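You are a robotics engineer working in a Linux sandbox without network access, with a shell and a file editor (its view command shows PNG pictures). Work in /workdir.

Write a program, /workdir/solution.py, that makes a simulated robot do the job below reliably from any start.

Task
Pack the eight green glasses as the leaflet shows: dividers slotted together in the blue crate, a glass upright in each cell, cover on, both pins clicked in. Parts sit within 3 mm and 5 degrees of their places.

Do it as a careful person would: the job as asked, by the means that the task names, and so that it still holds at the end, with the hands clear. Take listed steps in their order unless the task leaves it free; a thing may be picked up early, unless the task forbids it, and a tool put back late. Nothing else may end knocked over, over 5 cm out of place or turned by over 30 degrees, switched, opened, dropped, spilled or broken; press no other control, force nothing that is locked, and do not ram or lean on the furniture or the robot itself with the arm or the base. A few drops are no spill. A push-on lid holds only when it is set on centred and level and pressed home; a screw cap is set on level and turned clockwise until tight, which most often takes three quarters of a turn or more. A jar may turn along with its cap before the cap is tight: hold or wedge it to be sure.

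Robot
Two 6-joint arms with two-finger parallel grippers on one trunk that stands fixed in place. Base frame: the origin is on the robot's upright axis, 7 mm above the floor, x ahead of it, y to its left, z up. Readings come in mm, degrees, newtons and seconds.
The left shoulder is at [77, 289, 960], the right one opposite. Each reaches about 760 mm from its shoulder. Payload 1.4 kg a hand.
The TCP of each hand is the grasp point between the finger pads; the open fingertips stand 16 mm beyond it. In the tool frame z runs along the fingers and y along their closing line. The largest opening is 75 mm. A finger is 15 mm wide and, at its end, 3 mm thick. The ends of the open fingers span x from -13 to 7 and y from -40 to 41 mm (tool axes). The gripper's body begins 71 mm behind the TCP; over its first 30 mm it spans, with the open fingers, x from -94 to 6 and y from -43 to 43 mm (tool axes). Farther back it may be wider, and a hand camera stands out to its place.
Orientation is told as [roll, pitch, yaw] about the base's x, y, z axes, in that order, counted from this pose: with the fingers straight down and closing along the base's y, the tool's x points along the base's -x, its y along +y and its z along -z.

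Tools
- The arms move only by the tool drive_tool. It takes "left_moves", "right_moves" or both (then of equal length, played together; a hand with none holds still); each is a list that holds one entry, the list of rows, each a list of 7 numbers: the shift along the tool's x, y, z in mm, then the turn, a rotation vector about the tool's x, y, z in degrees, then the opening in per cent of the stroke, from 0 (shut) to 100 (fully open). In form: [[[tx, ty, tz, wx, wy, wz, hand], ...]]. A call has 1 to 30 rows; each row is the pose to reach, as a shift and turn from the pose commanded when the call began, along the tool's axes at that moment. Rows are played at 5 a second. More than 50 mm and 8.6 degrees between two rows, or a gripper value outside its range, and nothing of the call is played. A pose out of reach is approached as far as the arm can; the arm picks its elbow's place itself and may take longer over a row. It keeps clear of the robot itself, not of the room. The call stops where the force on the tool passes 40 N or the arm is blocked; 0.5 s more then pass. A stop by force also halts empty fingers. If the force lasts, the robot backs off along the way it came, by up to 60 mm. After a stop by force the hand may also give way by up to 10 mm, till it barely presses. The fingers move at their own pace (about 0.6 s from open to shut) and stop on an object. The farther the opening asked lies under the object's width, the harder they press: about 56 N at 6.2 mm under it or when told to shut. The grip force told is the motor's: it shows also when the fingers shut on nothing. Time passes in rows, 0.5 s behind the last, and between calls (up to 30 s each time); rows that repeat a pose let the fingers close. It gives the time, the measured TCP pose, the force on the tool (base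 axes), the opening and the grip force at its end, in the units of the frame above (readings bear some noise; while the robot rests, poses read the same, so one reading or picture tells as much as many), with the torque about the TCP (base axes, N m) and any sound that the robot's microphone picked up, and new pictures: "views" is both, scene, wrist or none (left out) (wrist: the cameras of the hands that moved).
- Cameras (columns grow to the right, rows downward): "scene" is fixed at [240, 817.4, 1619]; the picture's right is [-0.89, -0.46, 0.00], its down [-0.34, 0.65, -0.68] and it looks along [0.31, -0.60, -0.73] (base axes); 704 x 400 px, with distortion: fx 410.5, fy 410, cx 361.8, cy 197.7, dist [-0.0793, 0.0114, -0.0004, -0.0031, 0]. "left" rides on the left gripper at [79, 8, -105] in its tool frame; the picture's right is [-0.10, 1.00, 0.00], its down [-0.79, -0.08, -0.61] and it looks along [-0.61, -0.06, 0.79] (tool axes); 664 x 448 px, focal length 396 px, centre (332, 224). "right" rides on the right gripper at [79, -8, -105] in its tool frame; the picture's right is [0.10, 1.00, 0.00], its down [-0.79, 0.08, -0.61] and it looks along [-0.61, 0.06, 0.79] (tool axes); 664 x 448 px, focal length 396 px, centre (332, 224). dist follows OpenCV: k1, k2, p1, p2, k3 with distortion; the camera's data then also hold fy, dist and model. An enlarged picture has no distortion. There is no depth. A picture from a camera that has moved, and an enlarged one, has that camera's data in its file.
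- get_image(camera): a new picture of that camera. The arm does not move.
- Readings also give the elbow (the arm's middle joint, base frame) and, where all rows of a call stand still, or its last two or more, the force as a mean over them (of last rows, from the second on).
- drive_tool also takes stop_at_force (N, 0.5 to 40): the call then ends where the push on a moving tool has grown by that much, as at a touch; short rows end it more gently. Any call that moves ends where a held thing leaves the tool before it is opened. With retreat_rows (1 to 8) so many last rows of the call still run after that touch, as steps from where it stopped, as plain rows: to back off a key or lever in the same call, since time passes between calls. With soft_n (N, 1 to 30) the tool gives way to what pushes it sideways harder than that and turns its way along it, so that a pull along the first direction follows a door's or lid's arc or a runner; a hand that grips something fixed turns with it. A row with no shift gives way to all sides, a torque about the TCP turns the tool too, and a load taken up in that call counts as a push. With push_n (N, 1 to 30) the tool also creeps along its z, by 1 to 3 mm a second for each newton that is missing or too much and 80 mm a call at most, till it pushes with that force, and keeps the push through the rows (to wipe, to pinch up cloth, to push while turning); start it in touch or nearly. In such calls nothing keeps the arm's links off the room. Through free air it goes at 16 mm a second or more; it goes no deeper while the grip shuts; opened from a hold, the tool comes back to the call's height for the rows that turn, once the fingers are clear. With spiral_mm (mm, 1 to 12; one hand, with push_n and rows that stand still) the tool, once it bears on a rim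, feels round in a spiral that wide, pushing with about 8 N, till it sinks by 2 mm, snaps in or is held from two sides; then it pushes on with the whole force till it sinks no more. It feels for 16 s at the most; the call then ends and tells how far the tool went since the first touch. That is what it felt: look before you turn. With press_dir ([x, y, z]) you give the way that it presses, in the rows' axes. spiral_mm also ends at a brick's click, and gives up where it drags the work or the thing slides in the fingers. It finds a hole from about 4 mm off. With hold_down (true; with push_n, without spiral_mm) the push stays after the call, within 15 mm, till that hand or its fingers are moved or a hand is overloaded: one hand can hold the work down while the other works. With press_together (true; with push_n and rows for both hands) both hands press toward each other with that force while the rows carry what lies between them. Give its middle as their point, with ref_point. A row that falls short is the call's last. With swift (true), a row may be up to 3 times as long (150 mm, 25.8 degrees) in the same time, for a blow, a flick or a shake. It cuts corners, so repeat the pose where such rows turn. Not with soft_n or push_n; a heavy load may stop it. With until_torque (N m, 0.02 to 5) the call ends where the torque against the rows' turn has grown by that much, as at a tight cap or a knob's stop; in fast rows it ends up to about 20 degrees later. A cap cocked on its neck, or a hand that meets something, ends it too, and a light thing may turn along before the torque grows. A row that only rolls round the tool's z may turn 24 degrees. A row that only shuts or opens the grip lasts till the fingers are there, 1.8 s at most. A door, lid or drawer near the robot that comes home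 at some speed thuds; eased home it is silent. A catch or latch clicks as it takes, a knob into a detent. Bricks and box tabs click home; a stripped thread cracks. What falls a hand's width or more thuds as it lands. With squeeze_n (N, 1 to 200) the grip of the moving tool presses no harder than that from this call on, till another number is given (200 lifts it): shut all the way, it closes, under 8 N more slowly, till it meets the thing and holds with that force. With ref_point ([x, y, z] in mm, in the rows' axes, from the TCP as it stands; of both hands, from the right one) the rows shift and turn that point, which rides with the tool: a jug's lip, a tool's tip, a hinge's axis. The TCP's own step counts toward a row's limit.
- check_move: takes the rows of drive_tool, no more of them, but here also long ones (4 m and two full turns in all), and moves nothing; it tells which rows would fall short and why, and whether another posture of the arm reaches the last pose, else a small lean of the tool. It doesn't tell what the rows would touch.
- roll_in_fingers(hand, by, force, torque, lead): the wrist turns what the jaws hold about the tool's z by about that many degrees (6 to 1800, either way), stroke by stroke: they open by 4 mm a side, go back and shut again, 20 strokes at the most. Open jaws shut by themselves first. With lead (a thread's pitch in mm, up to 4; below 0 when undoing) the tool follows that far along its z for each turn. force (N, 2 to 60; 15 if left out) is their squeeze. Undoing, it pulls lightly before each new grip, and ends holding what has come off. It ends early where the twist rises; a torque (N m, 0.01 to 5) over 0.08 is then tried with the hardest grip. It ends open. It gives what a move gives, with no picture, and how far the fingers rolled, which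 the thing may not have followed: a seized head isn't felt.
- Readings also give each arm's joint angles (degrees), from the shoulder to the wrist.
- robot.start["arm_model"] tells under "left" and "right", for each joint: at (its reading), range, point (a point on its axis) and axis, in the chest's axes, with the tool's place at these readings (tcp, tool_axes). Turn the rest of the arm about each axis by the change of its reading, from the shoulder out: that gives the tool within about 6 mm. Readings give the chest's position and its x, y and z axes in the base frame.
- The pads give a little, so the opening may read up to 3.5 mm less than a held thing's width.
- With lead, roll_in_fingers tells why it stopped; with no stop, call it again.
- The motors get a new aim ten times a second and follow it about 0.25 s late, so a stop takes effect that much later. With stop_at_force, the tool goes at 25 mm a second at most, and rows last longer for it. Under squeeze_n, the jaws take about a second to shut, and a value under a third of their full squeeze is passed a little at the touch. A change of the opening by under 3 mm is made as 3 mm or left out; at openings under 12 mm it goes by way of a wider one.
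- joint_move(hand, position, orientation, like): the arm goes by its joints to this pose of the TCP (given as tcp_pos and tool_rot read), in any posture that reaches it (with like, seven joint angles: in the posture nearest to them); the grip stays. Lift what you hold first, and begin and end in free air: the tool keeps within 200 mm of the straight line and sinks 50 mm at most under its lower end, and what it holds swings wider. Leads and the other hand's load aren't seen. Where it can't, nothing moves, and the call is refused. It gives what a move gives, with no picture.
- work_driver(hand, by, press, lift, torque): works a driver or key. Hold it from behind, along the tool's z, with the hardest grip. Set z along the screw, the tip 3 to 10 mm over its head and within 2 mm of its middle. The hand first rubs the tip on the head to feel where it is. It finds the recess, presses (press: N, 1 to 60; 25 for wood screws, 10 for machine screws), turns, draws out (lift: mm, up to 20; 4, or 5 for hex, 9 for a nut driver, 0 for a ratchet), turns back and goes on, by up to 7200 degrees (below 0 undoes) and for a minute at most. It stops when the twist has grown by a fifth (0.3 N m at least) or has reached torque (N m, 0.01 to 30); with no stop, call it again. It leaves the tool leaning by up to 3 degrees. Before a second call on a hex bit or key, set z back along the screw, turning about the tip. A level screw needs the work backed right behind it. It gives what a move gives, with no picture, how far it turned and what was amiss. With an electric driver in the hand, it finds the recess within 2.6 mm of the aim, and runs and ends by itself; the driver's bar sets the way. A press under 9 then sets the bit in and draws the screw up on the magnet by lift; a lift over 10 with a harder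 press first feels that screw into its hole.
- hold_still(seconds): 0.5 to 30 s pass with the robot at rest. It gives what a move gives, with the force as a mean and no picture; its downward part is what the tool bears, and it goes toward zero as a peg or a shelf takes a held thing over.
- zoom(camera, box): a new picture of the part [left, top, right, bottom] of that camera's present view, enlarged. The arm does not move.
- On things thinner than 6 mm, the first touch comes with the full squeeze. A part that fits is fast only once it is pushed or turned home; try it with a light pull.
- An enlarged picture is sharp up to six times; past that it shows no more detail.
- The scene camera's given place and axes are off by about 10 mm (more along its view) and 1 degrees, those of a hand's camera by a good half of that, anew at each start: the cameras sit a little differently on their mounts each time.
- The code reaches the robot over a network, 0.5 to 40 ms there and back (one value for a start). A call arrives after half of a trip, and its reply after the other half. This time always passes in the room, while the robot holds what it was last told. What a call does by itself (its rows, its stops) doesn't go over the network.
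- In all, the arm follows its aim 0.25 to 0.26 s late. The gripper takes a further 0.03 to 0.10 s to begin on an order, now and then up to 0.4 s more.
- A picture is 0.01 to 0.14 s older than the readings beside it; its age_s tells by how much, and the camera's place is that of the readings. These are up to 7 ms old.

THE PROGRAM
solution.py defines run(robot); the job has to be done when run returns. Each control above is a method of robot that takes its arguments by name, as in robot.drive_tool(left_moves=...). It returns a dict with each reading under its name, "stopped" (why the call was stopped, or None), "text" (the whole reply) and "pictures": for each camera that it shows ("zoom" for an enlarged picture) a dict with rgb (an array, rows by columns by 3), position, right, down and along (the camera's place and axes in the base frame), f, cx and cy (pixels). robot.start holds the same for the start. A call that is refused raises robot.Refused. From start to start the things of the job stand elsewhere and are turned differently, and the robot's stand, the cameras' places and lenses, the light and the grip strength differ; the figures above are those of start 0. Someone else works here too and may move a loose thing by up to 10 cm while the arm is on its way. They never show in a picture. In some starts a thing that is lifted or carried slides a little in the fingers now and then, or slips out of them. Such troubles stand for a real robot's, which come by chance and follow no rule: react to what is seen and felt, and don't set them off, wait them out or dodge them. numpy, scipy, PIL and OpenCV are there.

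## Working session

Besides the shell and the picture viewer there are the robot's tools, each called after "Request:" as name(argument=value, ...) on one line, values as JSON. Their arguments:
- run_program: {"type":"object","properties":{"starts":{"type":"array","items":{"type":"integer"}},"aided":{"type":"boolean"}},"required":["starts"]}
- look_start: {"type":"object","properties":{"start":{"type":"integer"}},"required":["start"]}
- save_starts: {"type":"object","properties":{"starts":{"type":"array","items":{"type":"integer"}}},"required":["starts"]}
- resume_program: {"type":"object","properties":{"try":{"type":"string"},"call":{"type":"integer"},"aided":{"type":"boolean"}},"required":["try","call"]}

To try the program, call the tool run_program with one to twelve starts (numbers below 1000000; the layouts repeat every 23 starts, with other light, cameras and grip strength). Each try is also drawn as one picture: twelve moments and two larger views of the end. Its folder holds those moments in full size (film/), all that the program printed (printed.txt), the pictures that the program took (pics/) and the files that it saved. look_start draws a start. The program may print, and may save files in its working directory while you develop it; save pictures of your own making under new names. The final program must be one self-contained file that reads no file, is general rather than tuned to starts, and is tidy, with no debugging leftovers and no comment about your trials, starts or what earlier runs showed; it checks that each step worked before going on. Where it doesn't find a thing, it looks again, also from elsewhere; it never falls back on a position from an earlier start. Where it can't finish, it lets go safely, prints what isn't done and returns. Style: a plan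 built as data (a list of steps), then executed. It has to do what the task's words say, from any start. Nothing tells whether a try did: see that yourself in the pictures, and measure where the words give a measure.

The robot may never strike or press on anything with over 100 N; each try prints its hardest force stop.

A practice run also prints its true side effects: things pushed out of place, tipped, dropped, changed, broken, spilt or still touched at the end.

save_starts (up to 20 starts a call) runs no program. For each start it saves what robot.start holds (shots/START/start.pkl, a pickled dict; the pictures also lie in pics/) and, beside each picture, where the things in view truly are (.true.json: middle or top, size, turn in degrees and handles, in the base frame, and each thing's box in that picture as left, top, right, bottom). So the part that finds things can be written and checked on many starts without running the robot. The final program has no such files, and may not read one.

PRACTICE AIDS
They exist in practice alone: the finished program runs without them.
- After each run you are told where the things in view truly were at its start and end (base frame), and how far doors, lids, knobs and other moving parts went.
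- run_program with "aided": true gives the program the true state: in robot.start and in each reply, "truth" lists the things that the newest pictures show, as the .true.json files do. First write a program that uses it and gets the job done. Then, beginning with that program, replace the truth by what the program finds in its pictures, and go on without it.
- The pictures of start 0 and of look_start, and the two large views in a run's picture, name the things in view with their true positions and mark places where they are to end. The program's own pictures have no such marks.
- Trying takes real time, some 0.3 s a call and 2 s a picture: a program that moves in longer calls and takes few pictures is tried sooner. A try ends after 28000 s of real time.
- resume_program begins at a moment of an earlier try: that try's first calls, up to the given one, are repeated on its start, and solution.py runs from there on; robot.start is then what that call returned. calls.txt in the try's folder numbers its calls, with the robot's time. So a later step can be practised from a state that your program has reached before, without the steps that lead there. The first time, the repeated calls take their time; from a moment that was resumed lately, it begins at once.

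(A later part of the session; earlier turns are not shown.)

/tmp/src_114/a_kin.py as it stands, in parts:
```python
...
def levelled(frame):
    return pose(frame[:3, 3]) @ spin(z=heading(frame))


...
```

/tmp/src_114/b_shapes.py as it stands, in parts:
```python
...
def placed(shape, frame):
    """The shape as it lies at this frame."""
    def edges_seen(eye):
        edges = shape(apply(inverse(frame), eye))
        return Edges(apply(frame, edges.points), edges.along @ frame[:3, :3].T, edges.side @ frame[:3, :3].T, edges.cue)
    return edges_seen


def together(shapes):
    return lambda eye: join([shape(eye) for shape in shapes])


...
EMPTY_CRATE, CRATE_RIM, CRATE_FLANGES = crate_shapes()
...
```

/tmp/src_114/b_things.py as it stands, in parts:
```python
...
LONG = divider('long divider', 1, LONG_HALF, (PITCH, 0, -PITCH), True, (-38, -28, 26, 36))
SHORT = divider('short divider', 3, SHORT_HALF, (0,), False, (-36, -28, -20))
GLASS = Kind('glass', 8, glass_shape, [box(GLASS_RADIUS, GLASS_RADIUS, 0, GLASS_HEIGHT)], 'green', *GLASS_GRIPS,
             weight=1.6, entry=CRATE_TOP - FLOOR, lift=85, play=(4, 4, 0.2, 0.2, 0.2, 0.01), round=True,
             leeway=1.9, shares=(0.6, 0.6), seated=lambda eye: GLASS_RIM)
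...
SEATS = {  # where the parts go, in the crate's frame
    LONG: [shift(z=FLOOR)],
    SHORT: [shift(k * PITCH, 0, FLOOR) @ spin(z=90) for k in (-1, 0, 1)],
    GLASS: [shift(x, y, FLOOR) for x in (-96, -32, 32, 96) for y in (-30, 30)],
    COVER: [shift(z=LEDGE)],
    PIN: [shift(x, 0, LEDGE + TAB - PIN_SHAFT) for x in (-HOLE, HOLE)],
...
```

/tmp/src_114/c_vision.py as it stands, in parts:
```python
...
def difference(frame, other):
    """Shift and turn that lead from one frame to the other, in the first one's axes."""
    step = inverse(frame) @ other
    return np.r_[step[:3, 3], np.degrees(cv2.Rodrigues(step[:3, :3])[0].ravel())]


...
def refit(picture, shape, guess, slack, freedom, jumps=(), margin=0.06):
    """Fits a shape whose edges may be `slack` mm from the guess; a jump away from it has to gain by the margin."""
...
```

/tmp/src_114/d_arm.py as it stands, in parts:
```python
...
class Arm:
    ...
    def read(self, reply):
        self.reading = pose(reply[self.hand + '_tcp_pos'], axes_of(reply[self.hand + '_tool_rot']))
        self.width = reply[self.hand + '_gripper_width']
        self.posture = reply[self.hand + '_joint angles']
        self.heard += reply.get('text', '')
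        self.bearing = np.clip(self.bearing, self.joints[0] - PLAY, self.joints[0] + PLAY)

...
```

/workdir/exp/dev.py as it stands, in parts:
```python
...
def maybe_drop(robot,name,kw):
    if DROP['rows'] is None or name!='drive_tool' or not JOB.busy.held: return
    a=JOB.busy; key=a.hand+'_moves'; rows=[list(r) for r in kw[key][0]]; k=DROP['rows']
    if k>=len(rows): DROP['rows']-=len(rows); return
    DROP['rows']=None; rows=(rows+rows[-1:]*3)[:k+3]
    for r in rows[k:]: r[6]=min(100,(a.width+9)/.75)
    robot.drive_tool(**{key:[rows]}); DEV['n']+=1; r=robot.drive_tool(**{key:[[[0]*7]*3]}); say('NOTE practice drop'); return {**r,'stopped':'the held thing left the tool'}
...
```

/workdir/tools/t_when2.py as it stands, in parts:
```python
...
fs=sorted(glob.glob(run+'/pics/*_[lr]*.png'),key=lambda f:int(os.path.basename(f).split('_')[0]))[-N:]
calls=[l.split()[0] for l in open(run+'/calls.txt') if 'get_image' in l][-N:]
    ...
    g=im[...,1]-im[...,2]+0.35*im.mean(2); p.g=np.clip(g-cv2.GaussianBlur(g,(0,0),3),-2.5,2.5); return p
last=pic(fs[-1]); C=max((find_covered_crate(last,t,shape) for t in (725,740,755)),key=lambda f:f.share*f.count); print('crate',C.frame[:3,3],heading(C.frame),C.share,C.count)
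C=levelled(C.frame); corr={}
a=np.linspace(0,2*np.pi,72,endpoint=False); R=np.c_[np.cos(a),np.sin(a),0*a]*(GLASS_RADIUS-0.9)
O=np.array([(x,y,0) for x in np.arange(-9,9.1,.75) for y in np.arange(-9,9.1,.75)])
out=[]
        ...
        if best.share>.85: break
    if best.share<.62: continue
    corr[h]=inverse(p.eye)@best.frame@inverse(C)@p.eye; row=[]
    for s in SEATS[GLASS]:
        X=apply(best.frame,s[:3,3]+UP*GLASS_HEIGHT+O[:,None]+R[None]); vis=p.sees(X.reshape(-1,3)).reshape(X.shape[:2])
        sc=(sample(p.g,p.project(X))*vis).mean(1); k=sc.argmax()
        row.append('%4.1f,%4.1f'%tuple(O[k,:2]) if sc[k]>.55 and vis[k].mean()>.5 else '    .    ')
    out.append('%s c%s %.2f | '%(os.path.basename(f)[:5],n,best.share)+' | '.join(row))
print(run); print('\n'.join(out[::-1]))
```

```bash
cd /workdir; sed -i 's/,72,endpoint/,48,endpoint/; s/last=pic(fs\[-1\]); C=max((find_covered_crate(last,t,shape) for t in (725,740,755)),key=lambda f:f.share\*f.count)/C=next(F for f in fs[::-1] for t in (740,725,755) for F in [find_covered_crate(pic(f),t,shape)] if F and F.share>.75 and F.count>150)/' tools/t_when2.py
(timeout 60 python3 tools/t_when2.py runs/114_start349 34 > /tmp/a.txt 2>&1 & timeout 60 python3 tools/t_when2.py runs/114_start348 44 > /tmp/b.txt 2>&1 & timeout 60 python3 tools/t_when2.py runs/114_start346 50 > /tmp/c.txt 2>&1; wait); cat /tmp/a.txt /tmp/b.txt /tmp/c.txt
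```

```text
crate [405.87 195.91 732.36] 54.731133280211274 0.912568306010929 334
runs/114_start349
583_l c536 0.74 |     .     |     .     |  7.5,-0.8 |     .     |     .     |     .     |     .     |     .    
587_l c540 0.99 |     .     |     .     |     .     |     .     |     .     |     .     |     .     |     .    
590_l c543 0.99 |     .     |     .     |     .     |     .     |     .     |     .     |     .     |     .    
597_l c550 0.97 |  3.0, 3.0 |  3.8, 3.0 | -1.5,-5.2 |  0.8, 2.2 | -6.0, 3.0 | -6.0, 2.2 | -6.0, 3.8 | -4.5, 3.0
599_l c552 0.99 |     .     |  3.8, 3.0 | -3.0, 3.0 |  1.5, 2.2 | -6.0, 2.2 | -6.8, 2.2 | -6.0, 3.8 | -5.2, 3.0
615_r c567 0.71 | -6.8,-2.2 | -6.8, 2.2 |     .     |     .     |     .     |     .     |     .     | -9.0,-8.2
619_r c571 0.77 | -1.5,-5.2 |  9.0, 4.5 |     .     |     .     |     .     |     .     |     .     |     .    
630_l c581 0.75 |  3.0, 3.8 |  3.8, 4.5 | -1.5, 3.0 |     .     |     .     |     .     |     .     |     .    
633_l c584 0.73 |  2.2,-3.8 |  4.5,-3.8 |     .     |     .     |     .     |     .     |     .     |     .    
636_l c587 0.74 |  2.2,-3.0 |  4.5,-3.0 |     .     |     .     |     .     |     .     |     .     |     .    
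645_l c596 0.87 |  3.0, 3.0 |  3.0, 3.0 | -2.2, 3.0 |  1.5, 2.2 | -3.8, 0.0 | -6.0, 2.2 | -5.2, 3.0 | -4.5, 3.0
660_r c611 0.78 |     .     |     .     |     .     |     .     |     .     |     .     |     .     |     .    
682_l c632 0.96 |  3.0, 3.0 |  3.8, 3.0 | -2.2, 3.8 |  2.2, 1.5 | -6.0, 2.2 | -6.0, 2.2 | -4.5, 3.0 |     .    
687_l c636 0.80 |     .     |     .     |     .     |     .     |     .     | -6.0, 2.2 | -5.2, 3.8 | -4.5, 3.0
691_l c640 0.73 |     .     |     .     |     .     |     .     |     .     | -6.0, 2.2 | -5.2, 3.8 | -4.5, 3.0
693_l c642 0.72 |     .     |     .     |     .     |     .     |     .     | -6.0, 2.2 | -5.2, 3.8 | -4.5, 3.0
702_l c651 0.72 |     .     |     .     |     .     |     .     |     .     | -5.2, 3.0 | -4.5, 3.8 | -3.8, 4.5
705_l c654 0.67 |     .     |     .     |     .     |     .     | -5.2, 1.5 |     .     | -5.2, 3.0 | -3.0, 3.0
707_l c656 0.67 |     .     |     .     |     .     |     .     | -6.0, 1.5 |     .     | -5.2, 3.0 | -3.0, 3.0
717_l c666 0.91 |  3.0, 2.2 |  4.5, 3.0 | -1.5, 3.0 |  8.2,-3.8 | -5.2, 2.2 | -6.0, 2.2 | -4.5, 3.0 | -4.5, 3.8
crate [394.83  12.94 743.09] 82.68220918553769 0.887905604719764 301
runs/114_start348
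553_l c507 0.64 |     .     |     .     |     .     |     .     |     .     |     .     |     .     |     .    
557_l c511 0.92 |     .     |     .     |     .     |     .     |     .     |     .     |     .     |     .    
562_l c516 0.91 |     .     |     .     |     .     |     .     |     .     |     .     |     .     |     .    
569_l c523 0.95 | -1.5,-0.8 | -3.8,-5.2 |  0.0,-0.8 | -0.8, 0.0 |  0.0, 0.0 |  0.0,-0.8 | -1.5, 0.8 | -0.8, 0.0
571_l c525 0.98 | -5.2, 0.0 |  0.0, 0.8 |  0.0,-1.5 | -0.8, 0.8 |  0.0, 0.0 |  0.0,-0.8 | -0.8, 0.0 |  0.0, 0.0
609_r c561 0.78 | -0.8,-0.8 |  0.0,-0.8 |  0.0,-0.8 | -0.8, 0.0 |  0.0,-0.8 | -7.5, 3.8 |     .     |     .    
613_r c565 0.73 | -1.5,-0.8 |  0.0,-1.5 |  0.0,-0.8 | -6.8,-9.0 |     .     |     .     |     .     |     .    
616_r c568 0.69 | -1.5,-0.8 |  0.0,-0.8 |  0.0,-0.8 |     .     |     .     |     .     |     .     |     .    
623_r c575 0.79 | -0.8,-0.8 |  0.8,-0.8 |     .     |     .     |     .     |     .     |     .     |     .    
625_r c577 0.89 | -0.8, 0.0 |  0.0, 0.0 |     .     |     .     |     .     |     .     |     .     |     .    
628_r c580 0.87 |  0.0, 0.0 |  0.8, 0.0 |     .     |     .     |     .     |     .     |     .     |     .    
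630_r c582 0.87 |  0.0, 0.0 |  0.0, 0.0 |     .     |     .     |     .     |     .     |     .     |     .    
642_r c593 0.87 | -0.8,-0.8 |  0.0,-0.8 |  0.0, 0.0 | -0.8, 0.0 | -0.8, 1.5 |  0.0,-0.8 | -2.2, 0.0 | -0.8, 0.0
656_r c607 1.00 |     .     |     .     |     .     |     .     |     .     |     .     |     .     |     .    
666_l c616 0.73 |     .     |     .     |     .     | -1.5, 0.0 |     .     | -9.0,-5.2 |     .     |     .    
668_l c618 0.95 |     .     |     .     |     .     |     .     |     .     |     .     |     .     |     .    
672_l c622 0.87 |     .     |     .     |     .     |     .     |     .     |     .     |     .     |     .    
676_l c626 0.76 | -9.0, 9.0 |     .     |     .     |  0.0, 2.2 |     .     |     .     |     .     |     .    
678_l c628 0.74 |     .     |     .     |     .     |     .     |  0.0, 0.0 |  0.0,-0.8 | -1.5, 0.0 |  0.0, 0.0
682_l c632 0.85 |     .     |     .     |     .     |     .     |     .     |     .     | -2.2, 0.8 | -0.8, 0.0
684_l c634 0.75 |     .     |     .     |     .     |     .     |     .     |     .     | -1.5, 0.8 | -0.8, 0.0
693_l c643 0.76 |     .     |     .     |     .     |     .     |  0.0, 0.0 |     .     | -2.2, 0.8 |  0.0, 1.5
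697_l c646 0.79 |     .     |     .     |     .     |     .     |     .     |     .     | -2.2, 0.0 |     .    
699_l c648 0.83 |     .     |     .     |     .     |     .     |     .     |     .     | -2.2, 0.0 |     .    
709_l c658 0.89 |  0.8, 0.0 |  4.5, 0.8 |  1.5,-1.5 |  2.2, 0.8 | -1.5, 0.8 | -3.0, 0.8 | -1.5, 0.8 | -3.0, 2.2
crate [ 413.29 -129.4   740.99] 43.58685935857029 0.9049079754601227 295
runs/114_start346
725_r c673 0.92 | -0.8, 0.0 | -7.5,-1.5 | -0.8, 0.0 |  0.0, 0.0 | -0.8, 0.0 | -3.8, 2.2 | -0.8, 0.0 |  6.0, 5.2
727_r c675 0.98 | -8.2, 3.0 | -3.8, 0.8 | -0.8, 0.0 |  0.0, 0.0 | -0.8, 0.0 | -3.8, 2.2 | -0.8, 0.0 |     .    
745_r c693 0.91 | -8.2, 1.5 |     .     | -6.0,-9.0 |     .     |     .     |     .     |     .     |     .    
763_r c710 0.81 | -0.8, 0.8 | -3.0, 0.8 |     .     |     .     |     .     |     .     |     .     |     .    
766_r c713 0.81 | -0.8, 0.0 | -3.0, 1.5 |  0.0, 0.0 |     .     |     .     |     .     |     .     |     .    
768_r c715 0.83 | -0.8, 0.8 | -3.0, 1.5 |  0.0,-0.8 |     .     |     .     |     .     |     .     |     .    
778_r c725 0.84 |  9.0,-8.2 | -3.8, 0.8 | -0.8, 0.0 | -0.8, 0.0 | -0.8, 0.0 | -3.0, 2.2 | -0.8, 0.0 |  6.8, 5.2
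804_l c750 0.80 | -6.0,-8.2 |     .     |     .     | -2.2,-6.0 |     .     |     .     |     .     |     .    
808_l c754 0.81 |     .     |     .     |  7.5,-8.2 |     .     |     .     |     .     |     .     | -1.5,-9.0
812_l c758 0.86 |     .     |     .     | -7.5,-9.0 |     .     |     .     |     .     |  7.5, 9.0 |  9.0,-5.2
814_l c760 0.93 |     .     |     .     | -0.8,-0.8 |  0.0,-0.8 | -0.8, 0.0 | -3.8, 2.2 | -0.8, 0.8 |  6.8, 5.2
818_l c764 0.76 |     .     |     .     |     .     |     .     |     .     | -4.5, 1.5 | -0.8,-0.8 |  6.8, 5.2
823_l c768 0.73 |     .     |     .     |     .     |     .     |     .     | -5.2, 2.2 | -0.8,-0.8 |  6.8, 4.5
848_r c793 0.90 |  4.5,-0.8 | -2.2, 0.0 |  0.8,-0.8 | -4.5, 1.5 | -0.8,-1.5 | -4.5, 1.5 | -2.2,-1.5 |  6.0, 3.8
```

```bash
cd /workdir; grep -n "^[A-Z_, ]* = " src/b_shapes.py | head -40; python3 - <<'E'
import re
s=open('/workdir/tools/t_when2.py').read()
s=s.replace("C=levelled(C.frame); corr={}","C=levelled(C.frame); corr={}\nshape=together([CRATE_RIM]+[placed(k.seated,s) for k in (LONG,SHORT) for s in SEATS[k]]); M=int(sys.argv[3]); fs=fs[:M]; calls=calls[:M]")
s=s.replace("    out.append(","    row=[]\n    for s in SEATS[GLASS]:\n        G=refit(p,GLASS.seated,best.frame@s,5,GLASS.play); row.append('%4.1f,%4.1f'%tuple(difference(best.frame@s,G.frame)[:2]) if G.share>.5 and G.count>21 else '    .    ')\n    out.append(").replace('best.share<.62','best.share<.5')
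open('/workdir/tools/t_when3.py','w').write(s)
E
(timeout 60 python3 tools/t_when3.py runs/114_start349 52 20 > /tmp/a.txt 2>&1 & timeout 60 python3 tools/t_when3.py runs/114_start346 52 22 > /tmp/c.txt 2>&1; wait); cat /tmp/a.txt /tmp/c.txt; sed -n 515,552p runs/114_start349/calls.txt | tr '\n' ';' | sed 's/drive_tool//g'; echo; sed -n 635,676p runs/114_start346/calls.txt | tr '\n' ';' | sed 's/drive_tool//g'; python3 tools/mont.py /tmp/m346.png 4 0.75 $(ls runs/114_start349/pics/*.png | tail -42 | head -12) $(ls runs/114_start346/pics/*.png | tail -41 | head -12)
```

```text
7:ANY, BRIGHT, DARK, YELLOW, RED, GREEN, RIM = range(7)
8:CUE_WEIGHTS = np.array([[0, 0, 0, 0], [0.58, 0.58, 0.58, 0], [-0.75, -0.55, -0.2, 0], [0.4, 0.3, -0.7, 0],
152:CRATE_LENGTH, CRATE_BODY, CRATE_WIDTH = 165.5, 135.5, 67.3
153:INNER_LENGTH, INNER_WIDTH, LIP = 126.4, 58.4, 2.2
154:FLOOR, FLANGE_LOW, LEDGE, CRATE_TOP = 4.0, 24.2, 36.0, 46.0
155:HOLE, PITCH = 152.4, 64.0
187:EMPTY_CRATE, CRATE_RIM, CRATE_FLANGES = crate_shapes()
190:BOARD = 8.0
191:LONG_HALF, SHORT_HALF, DIVIDER_HEIGHT = 126.0, 58.0, 40.0
192:COVER_LENGTH, COVER_WIDTH, COVER_HEIGHT, TAB, TAB_WIDTH = 134.1, 66.2, 41.0, 4.3, 21.8
193:HANDLE_LENGTH, HANDLE_TOP = 35.0, 65.0
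194:HOLDER_SIZE, HOLDER_HOLE = (40.4, 10.4, 17.0), 30.0
195:GLASS_HEIGHT, GLASS_RADIUS = 66.0, 24.5
196:PIN_PROFILE = [(0, 2.75), (1.9, 3.95), (16.3, 3.95), (16.31, 9.5), (20, 9.5), (22.9, 7.95), (34.3, 7.95),
198:PIN_SHAFT, PIN_LENGTH = 16.3, 42.4
239:GLASS_PATCH = Turned([(0, 20.5), (GLASS_HEIGHT, 24.1)], GREEN)
240:GLASS_RIM = circle(UP * (GLASS_HEIGHT - 1), 23.15, 1, RIM, 48)
241:GLASS_FLOOR, GLASS_FOOT = circle(UP * 10.5, 19.6, -1, GREEN, 28), circle(UP * 0, 21.8, -1, ANY, 28)
255:FINGER_FRONT = np.array([(4.6, 0, 15.3), (4.6, 2.9, 16), (7.0, 5.5, -10.4), (7.7, 6.7, -17.4), (10.7, 16.8, -49.7),
257:FINGER_BACK = np.array([(4.6, 0, 15.3), (-4.6, 0, 15.3), (-10.2, 0, 11.1), (-21.8, 0, -3.7), (-43.5, 0, -37.7),
259:STROKE = 75.0
290:HAND_BODY = np.array([(-88, y, -70, 17) for y in (-28, 0, 28)] + [(x, y, -82, 15) for x in (-42, 0) for y in (-32, 0, 32)]
292:SHUT_HAND, HAND_SPREAD = hand_balls()
crate [405.87 195.91 732.36] 54.731133280211274 0.912568306010929 334
runs/114_start349
537_l c491 0.79 |  0.8,-1.1 |     .     |     .     |  0.4, 0.0 |     .     |  0.6,-0.1 |     .     |  0.8, 0.3
543_l c497 0.79 |     .     |     .     |     .     |     .     | -0.3,-0.5 |     .     |     .     |     .    
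545_l c499 0.81 |     .     |     .     |     .     |     .     | -0.5,-0.4 |     .     |     .     |     .    
563_l c517 0.91 |     .     |  0.4, 1.0 |     .     | -0.8, 0.5 | -0.1,-0.5 |  0.4, 0.0 | -0.3,-0.1 |  0.4, 0.6
565_l c519 0.93 |  0.9,-0.5 |  0.6, 0.2 | -0.1, 1.0 |  0.3, 0.1 | -0.1,-0.1 |  0.8,-0.5 |  0.4,-0.1 |  0.9,-0.4
567_l c521 0.92 |     .     |  0.5, 1.0 |     .     | -0.7, 0.4 | -0.1,-0.5 |  0.4,-0.1 | -0.2,-0.2 |  0.5, 0.6
569_l c523 0.96 |     .     |     .     |     .     |  0.5, 0.3 |     .     |  0.7, 0.2 |     .     |  0.9, 0.8
572_l c525 0.91 |  1.1,-1.1 |     .     | -0.2, 0.5 |  0.2, 0.1 | -0.6,-0.4 |  0.0,-0.1 | -0.6, 0.3 |  0.2, 0.3
574_l c527 0.96 |     .     |     .     |     .     |     .     |     .     |     .     |     .     |     .    
583_l c536 0.71 |     .     |     .     |     .     |     .     |     .     |     .     |     .     |     .    
crate [ 413.29 -129.4   740.99] 43.58685935857029 0.9049079754601227 295
runs/114_start346
725_r c673 0.72 |     .     |     .     |     .     |     .     |     .     |     .     |     .     |     .    
727_r c675 0.77 |     .     |     .     |     .     |     .     |     .     |     .     |     .     |     .    
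515 689.9 s ;516 693.9 s ;517 693.9 s get_image;518 696.8 s ;519 696.8 s get_image;520 699.5 s ;521 699.5 s get_image;522 702.1 s ;523 702.1 s get_image;524 706.6 s ;525 706.6 s get_image;526 709.1 s ;527 709.1 s get_image;528 710.5 s ;529 711.8 s ;530 713.5 s ;531 713.5 s get_image;532 714.8 s ;533 716.5 s ;534 716.5 s get_image;535 719.7 s ;536 719.7 s get_image;537 721.3 s ;538 722.4 s ;539 724.1 s ;540 724.1 s get_image;541 724.8 s ;542 725.5 s ;543 725.5 s get_image;544 727.1 s ;545 728.6 s ;546 729.9 s ;547 731.0 s ;548 732.7 s ;549 735.8 s ;550 735.8 s get_image;551 737.6 s ;552 737.6 s get_image;
635 832.4 s ;636 834.3 s ;637 835.5 s ;638 836.8 s ;639 836.8 s get_image;640 837.7 s ;641 838.4 s ;642 839.2 s ;643 839.2 s get_image;644 840.8 s ;645 843.1 s ;646 844.2 s ;647 845.0 s ;648 845.0 s get_image;649 845.7 s ;650 846.5 s ;651 847.2 s ;652 847.2 s get_image;653 848.8 s ;654 850.9 s ;655 852.3 s ;656 854.7 s ;657 854.7 s get_image;658 857.1 s ;659 858.3 s ;660 860.2 s ;661 860.3 s get_image;662 861.1 s ;663 861.8 s ;664 862.7 s ;665 863.4 s ;666 863.4 s get_image;667 865.1 s ;668 867.2 s ;669 868.8 s ;670 869.9 s ;671 871.6 s ;672 875.4 s ;673 875.4 s get_image;674 876.8 s ;675 876.8 s get_image;676 879.6 s ;
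```

View /tmp/m346.png

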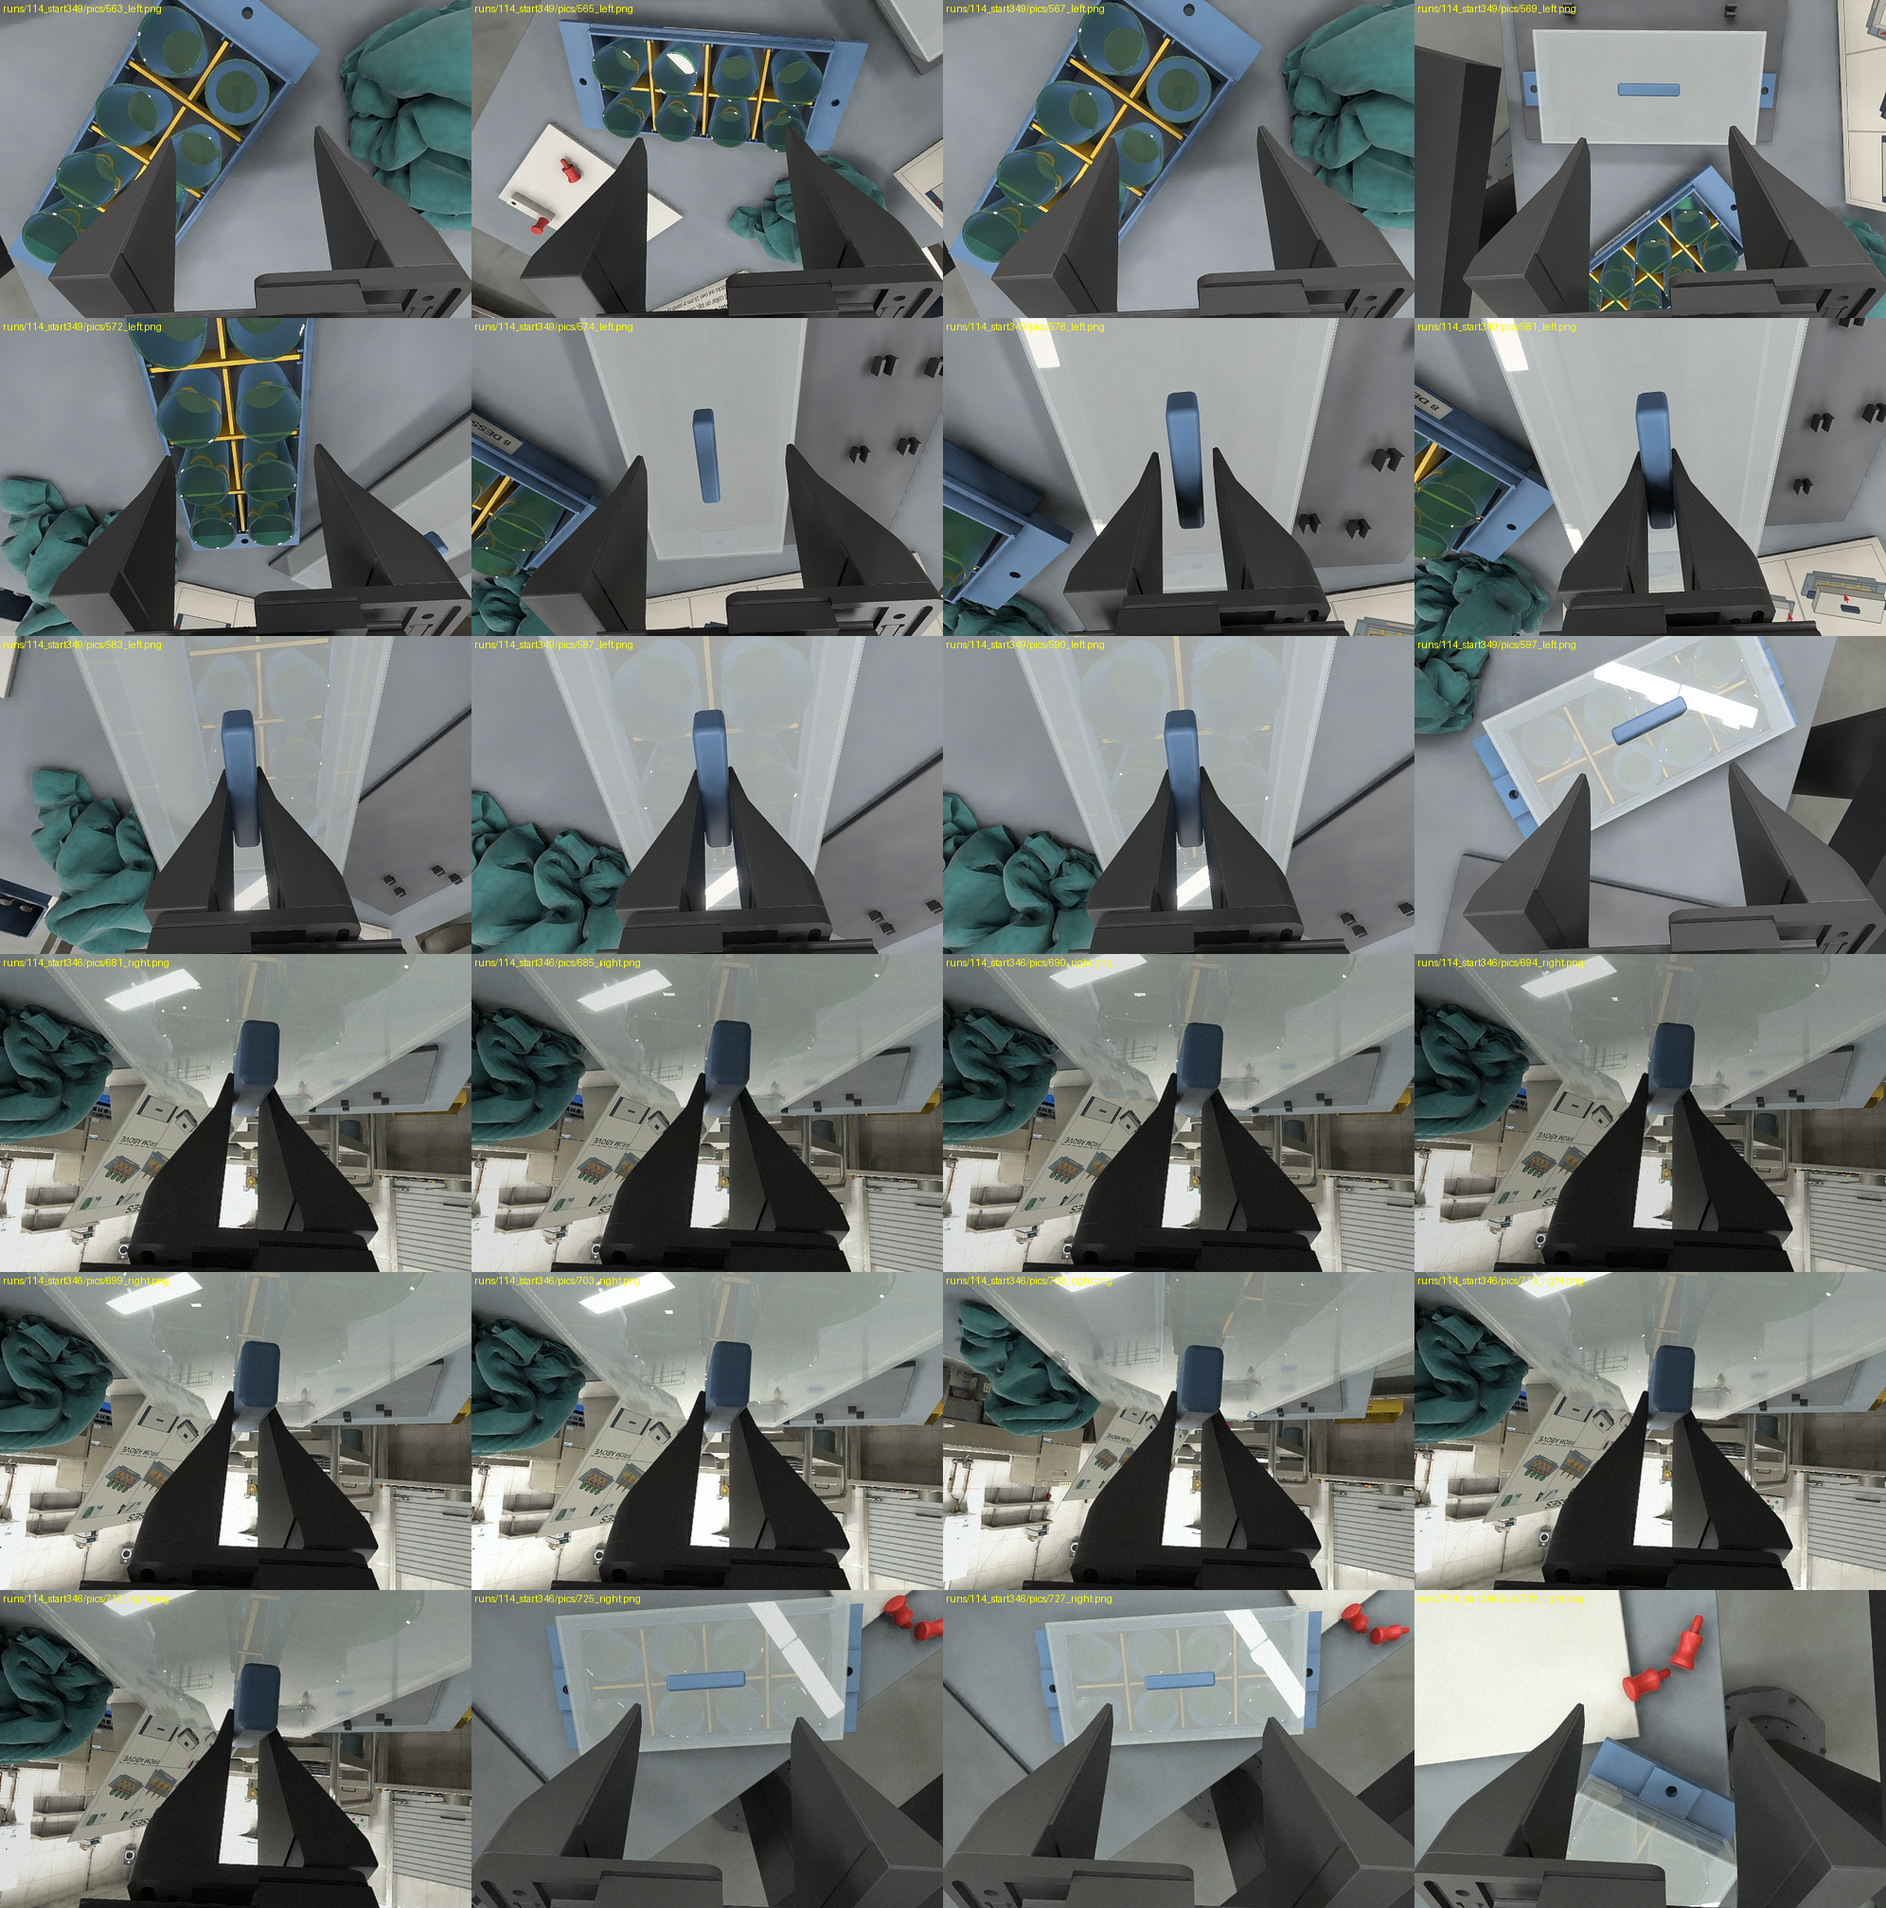

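```bash
cd /workdir; ls -d runs/09[5-9]* runs/10* | cut -d/ -f2 | tr '\n' ' '; echo; for p in "100 102" "102 103" "103 106"; do set -- $p; echo "=== $1 -> $2"; diff <(sed -n '/^class Packer/,/^PLAN/p' $(ls -d runs/$1*|head -1)/solution.py) <(sed -n '/^class Packer/,/^PLAN/p' $(ls -d runs/$2*|head -1)/solution.py) | cut -c1-200; done; sed -n '/^_run=globals/,$p' $(ls -d runs/102*|head -1)/solution.py | tail -n +8 | head -60; grep -l "^(\?'\?soft" runs/*/out.txt | tail -2 | while read f; do echo $f; cut -c1-420 $f | head -20; done
```

```text
095_start152 096_start152 097_start152 098_start185 099_start185 100_start210 100_start211 100_start212 100_start213 100_start214 100_start215 100_start216 100_start217 100_start218 100_start219 100_start220 100_start221 101_start185 102_start128 102_start152 102_start160 102_start162 102_start172 102_start215 102_start222 102_start223 102_start224 102_start225 102_start226 102_start227 103_start228 103_start229 103_start230 103_start231 103_start232 103_start235 103_start241 103_start245 103_start246 103_start247 103_start249 103_start250 104_start300 104_start301 104_start302 104_start303 104_start304 104_start305 104_start306 104_start307 104_start308 104_start309 104_start310 104_start311 105_start302 105_start307 106_start312 106_start313 106_start314 106_start315 106_start316 106_start317 106_start318 106_start319 106_start320 106_start321 106_start322 106_start330 107_start323 107_start324 107_start325 107_start326 107_start327 107_start328 107_start329 107_start331 107_start332 107_start333 107_start334 108_start325 109_start325 
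=== 100 -> 102
173d172
<             arm.grip(0, squeeze_n=14)  # lightly held, it can line itself up with the hole
202c201
<             arm.slide(raised(arm.tool, max(thing.kind.entry + 8 - self.height(arm, seat), 8)), squeeze_n=200)
---
>             arm.slide(raised(arm.tool, max(thing.kind.entry + 8 - self.height(arm, seat), 8)))
=== 102 -> 103
92c92,93
<     def let_go(self, arm):
---
>     def let_go(self, arm, at_once=False):
>         """Eases off, opens the fingers after that or at once, and draws them away."""
95a97,98
>         opening = self.opening(arm.tool, thing, arm.width + 1.5)
>         arm.opening = opening if at_once else 0
97c100
<         arm.grip(self.opening(arm.tool, thing, arm.width + 1.5))
---
>         arm.grip(opening)
174,179c177,179
<             for force in PUSHES[:3]:
<                 arm.press(force, self.over(arm, seat, 0, offer))
<                 if skidded(arm, self.over(arm, seat, 0, offer)) and not clicked(arm):
<                     return False
<                 if self.height(arm, seat) < 3:  # snapping home while it is gripped, it would jolt the glasses
<                     break
---
>             arm.press(10, self.over(arm, seat, 0, offer))
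>             if skidded(arm, self.over(arm, seat, 0, offer)):
>                 return clicked(arm)
210c210
<         self.let_go(arm)
---
>         self.let_go(arm, thing.kind is PIN)  # gripped in its hole, a pin passes any jerk on to the glasses
323c323,324
<             self.confirm(self.busy, *bench.of(COVER))
---
>             if bench.vacant(PIN):  # pinned at one end only, the cover may spring up at the other
>                 self.confirm(self.busy, *bench.of(COVER))
=== 103 -> 106
13a14
>         sags = [pose(-depth * arm.tool[2, :3]) for depth in (10, 14, 18) if kind is GLASS]
15c16
<                       SLIDES + SWINGS if kind.round else SLIDES, 0.2)
---
>                       SLIDES + SWINGS + sags if kind.round else SLIDES, 0.2)
43c44
<         arm.slide(thing.frame @ hold, 9)
---
>         arm.sink(thing.frame @ hold, 9)
144,151d144
<     def lower(self, arm, seat, height, offer):
<         """Lowers the held thing gently to that height over its seat; tells whether it got there."""
<         for _ in range(2):  # a stretched arm trails far behind at first
<             arm.slide(self.over(arm, seat, height, offer), 7)
<             if self.height(arm, seat) < height + 8:
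<                 return True
<         return False
< 
169c162,163
<             if not (self.lower(arm, seat, height, offer) or kind in (LONG, SHORT) and self.rock(arm, seat, offer)):
---
>             sunk = arm.sink(self.over(arm, seat, height, offer), 7)
>             if not (sunk or kind in (LONG, SHORT) and self.rock(arm, seat, offer)):
_offer=Packer.offer
CYC=DEV.setdefault('cycles',[]); _rng=np.random.default_rng(1); _done=set()
def _look(s,arm,seat,phase):
    T=s.robot.get_image(camera='scene')['truth']
    CYC.append(dict(phase=phase,n=DEV['n'],t=DEV['t'],hand=arm.hand,tool=arm.tool,height=s.height(arm,seat),force=DEV['calls'][-2][2].get(arm.hand+'_ft_force'),truth=[t for t in T if any(w in t['name'] for w in('dessert','blue glass','pin','cover'))]))
_leave=Packer.leave_in
def leave_in(s,arm,seat):
    if arm.held.kind is PIN and not clicked(arm):
        _look(s,arm,seat,'start')
        with contextlib.suppress(Trouble):
            for c in range(16):
                d=(*_rng.normal(0,.5,2),0)
                for name,act in [('down',lambda:arm.slide(s.over(arm,seat,0,d),7)),('p4',lambda:arm.press(4,s.over(arm,seat,0,d))),('p8',lambda:arm.press(8,s.over(arm,seat,0,d))),
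                                 ('p0',lambda:arm.press(0)),('open',lambda:arm.grip(30)),('close',lambda:(arm.grip(0,squeeze_n=6),arm.grip(0,squeeze_n=200)))]:
                    act(); _look(s,arm,seat,name+'*'*clicked(arm))
    return _leave(s,arm,seat)
Packer.leave_in=leave_in
runs/068_start128/out.txt
('soft', [0.1, -0.1, 0.7], 7.9, 20.3) [(341.0, 298.0, 131.0), (356.0, 236.0, -17.0), (401.0, 311.0, -149.0), (414.0, 249.0, 31.0)] [([391.0, 212.0, 754.0], 0), ([358.0, 361.0, 781.0], 0)]
('open', [0.7, 0.8, -0.5], 30.0) [(341.0, 298.0, 131.0), (356.0, 236.0, -17.0), (401.0, 311.0, -149.0), (414.0, 249.0, 31.0)] [([391.0, 212.0, 754.0], 0), ([358.0, 361.0, 781.0], 0)]
[4 988s p-1] cpu 0
runs/070_start128/out.txt
start [(368.0, 173.0, 768.0, -51.0, 0), (382.0, 114.0, 768.0, -45.0, 0), (427.0, 189.0, 768.0, 97.0, 0), (441.0, 128.0, 768.0, -57.0, 0)] [([391.0, 212.0, 754.0], 0, [731.0, 777.0]), ([358.0, 361.0, 781.0], 0, [760.0, 802.0])]
wait [(368.0, 173.0, 768.0, -51.0, 0), (382.0, 114.0, 768.0, -45.0, 0), (427.0, 189.0, 768.0, 97.0, 0), (441.0, 128.0, 768.0, -57.0, 0)] [([391.0, 212.0, 754.0], 0, [731.0, 777.0]), ([358.0, 361.0, 781.0], 0, [760.0, 802.0])]
('soft', [-0.1, -0.1, 0.5], 51.9, 19.5) [(368.0, 173.0, 768.0, -51.0, 0), (382.0, 114.0, 768.0, -45.0, 0), (427.0, 189.0, 768.0, 97.0, 0), (441.0, 128.0, 768.0, -57.0, 0)] [([391.0, 212.0, 754.0], 0, [731.0, 777.0]), ([358.0, 361.0, 781.0], 0, [760.0, 802.0])]
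('soft', [0.7, 0.2, 0.3], 33.2, 19.5) [(368.0, 173.0, 768.0, -51.0, 0), (382.0, 114.0, 768.0, -45.0, 0), (427.0, 189.0, 768.0, 97.0, 0), (441.0, 128.0, 768.0, -57.0, 0)] [([391.0, 212.0, 754.0], 0, [731.0, 777.0]), ([358.0, 361.0, 781.0], 0, [760.0, 802.0])]
('soft', [0.0, -0.2, 0.9], 27.8, 19.9) [(368.0, 173.0, 768.0, -51.0, 0), (382.0, 114.0, 768.0, -45.0, 0), (427.0, 189.0, 768.0, 97.0, 0), (441.0, 128.0, 768.0, -57.0, 0)] [([391.0, 212.0, 754.0], 0, [731.0, 777.0]), ([358.0, 361.0, 781.0], 0, [760.0, 802.0])]
('soft', [0.6, 0.7, 1.3], 17.2, 19.9) [(368.0, 173.0, 768.0, -51.0, 0), (382.0, 114.0, 768.0, -45.0, 0), (427.0, 189.0, 768.0, 97.0, 0), (441.0, 128.0, 768.0, -57.0, 0)] [([391.0, 212.0, 754.0], 0, [731.0, 777.0]), ([358.0, 361.0, 781.0], 0, [760.0, 802.0])]
('soft', [0.7, 0.6, 0.9], 7.3, 20.3) [(368.0, 173.0, 768.0, -51.0, 0), (382.0, 114.0, 768.0, -45.0, 0), (427.0, 189.0, 768.0, 97.0, 0), (441.0, 128.0, 768.0, -57.0, 0)] [([391.0, 212.0, 754.0], 0, [731.0, 777.0]), ([358.0, 361.0, 781.0], 0, [760.0, 802.0])]
('soft', [0.7, 0.0, 0.7], 5.9, 20.3) [(368.0, 173.0, 768.0, -51.0, 0), (382.0, 114.0, 768.0, -45.0, 0), (427.0, 189.0, 768.0, 97.0, 0), (441.0, 128.0, 768.0, -57.0, 0)] [([391.0, 212.0, 754.0], 0, [731.0, 777.0]), ([358.0, 361.0, 781.0], 0, [760.0, 802.0])]
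('open', [0.6, 0.3, 1.0], 30.4) [(368.0, 173.0, 768.0, -51.0, 0), (382.0, 114.0, 768.0, -45.0, 0), (427.0, 189.0, 768.0, 97.0, 0), (441.0, 128.0, 768.0, -57.0, 0)] [([391.0, 212.0, 754.0], 0, [731.0, 777.0]), ([358.0, 361.0, 781.0], 0, [760.0, 802.0])]
[18 998s p-1] cpu 0
```

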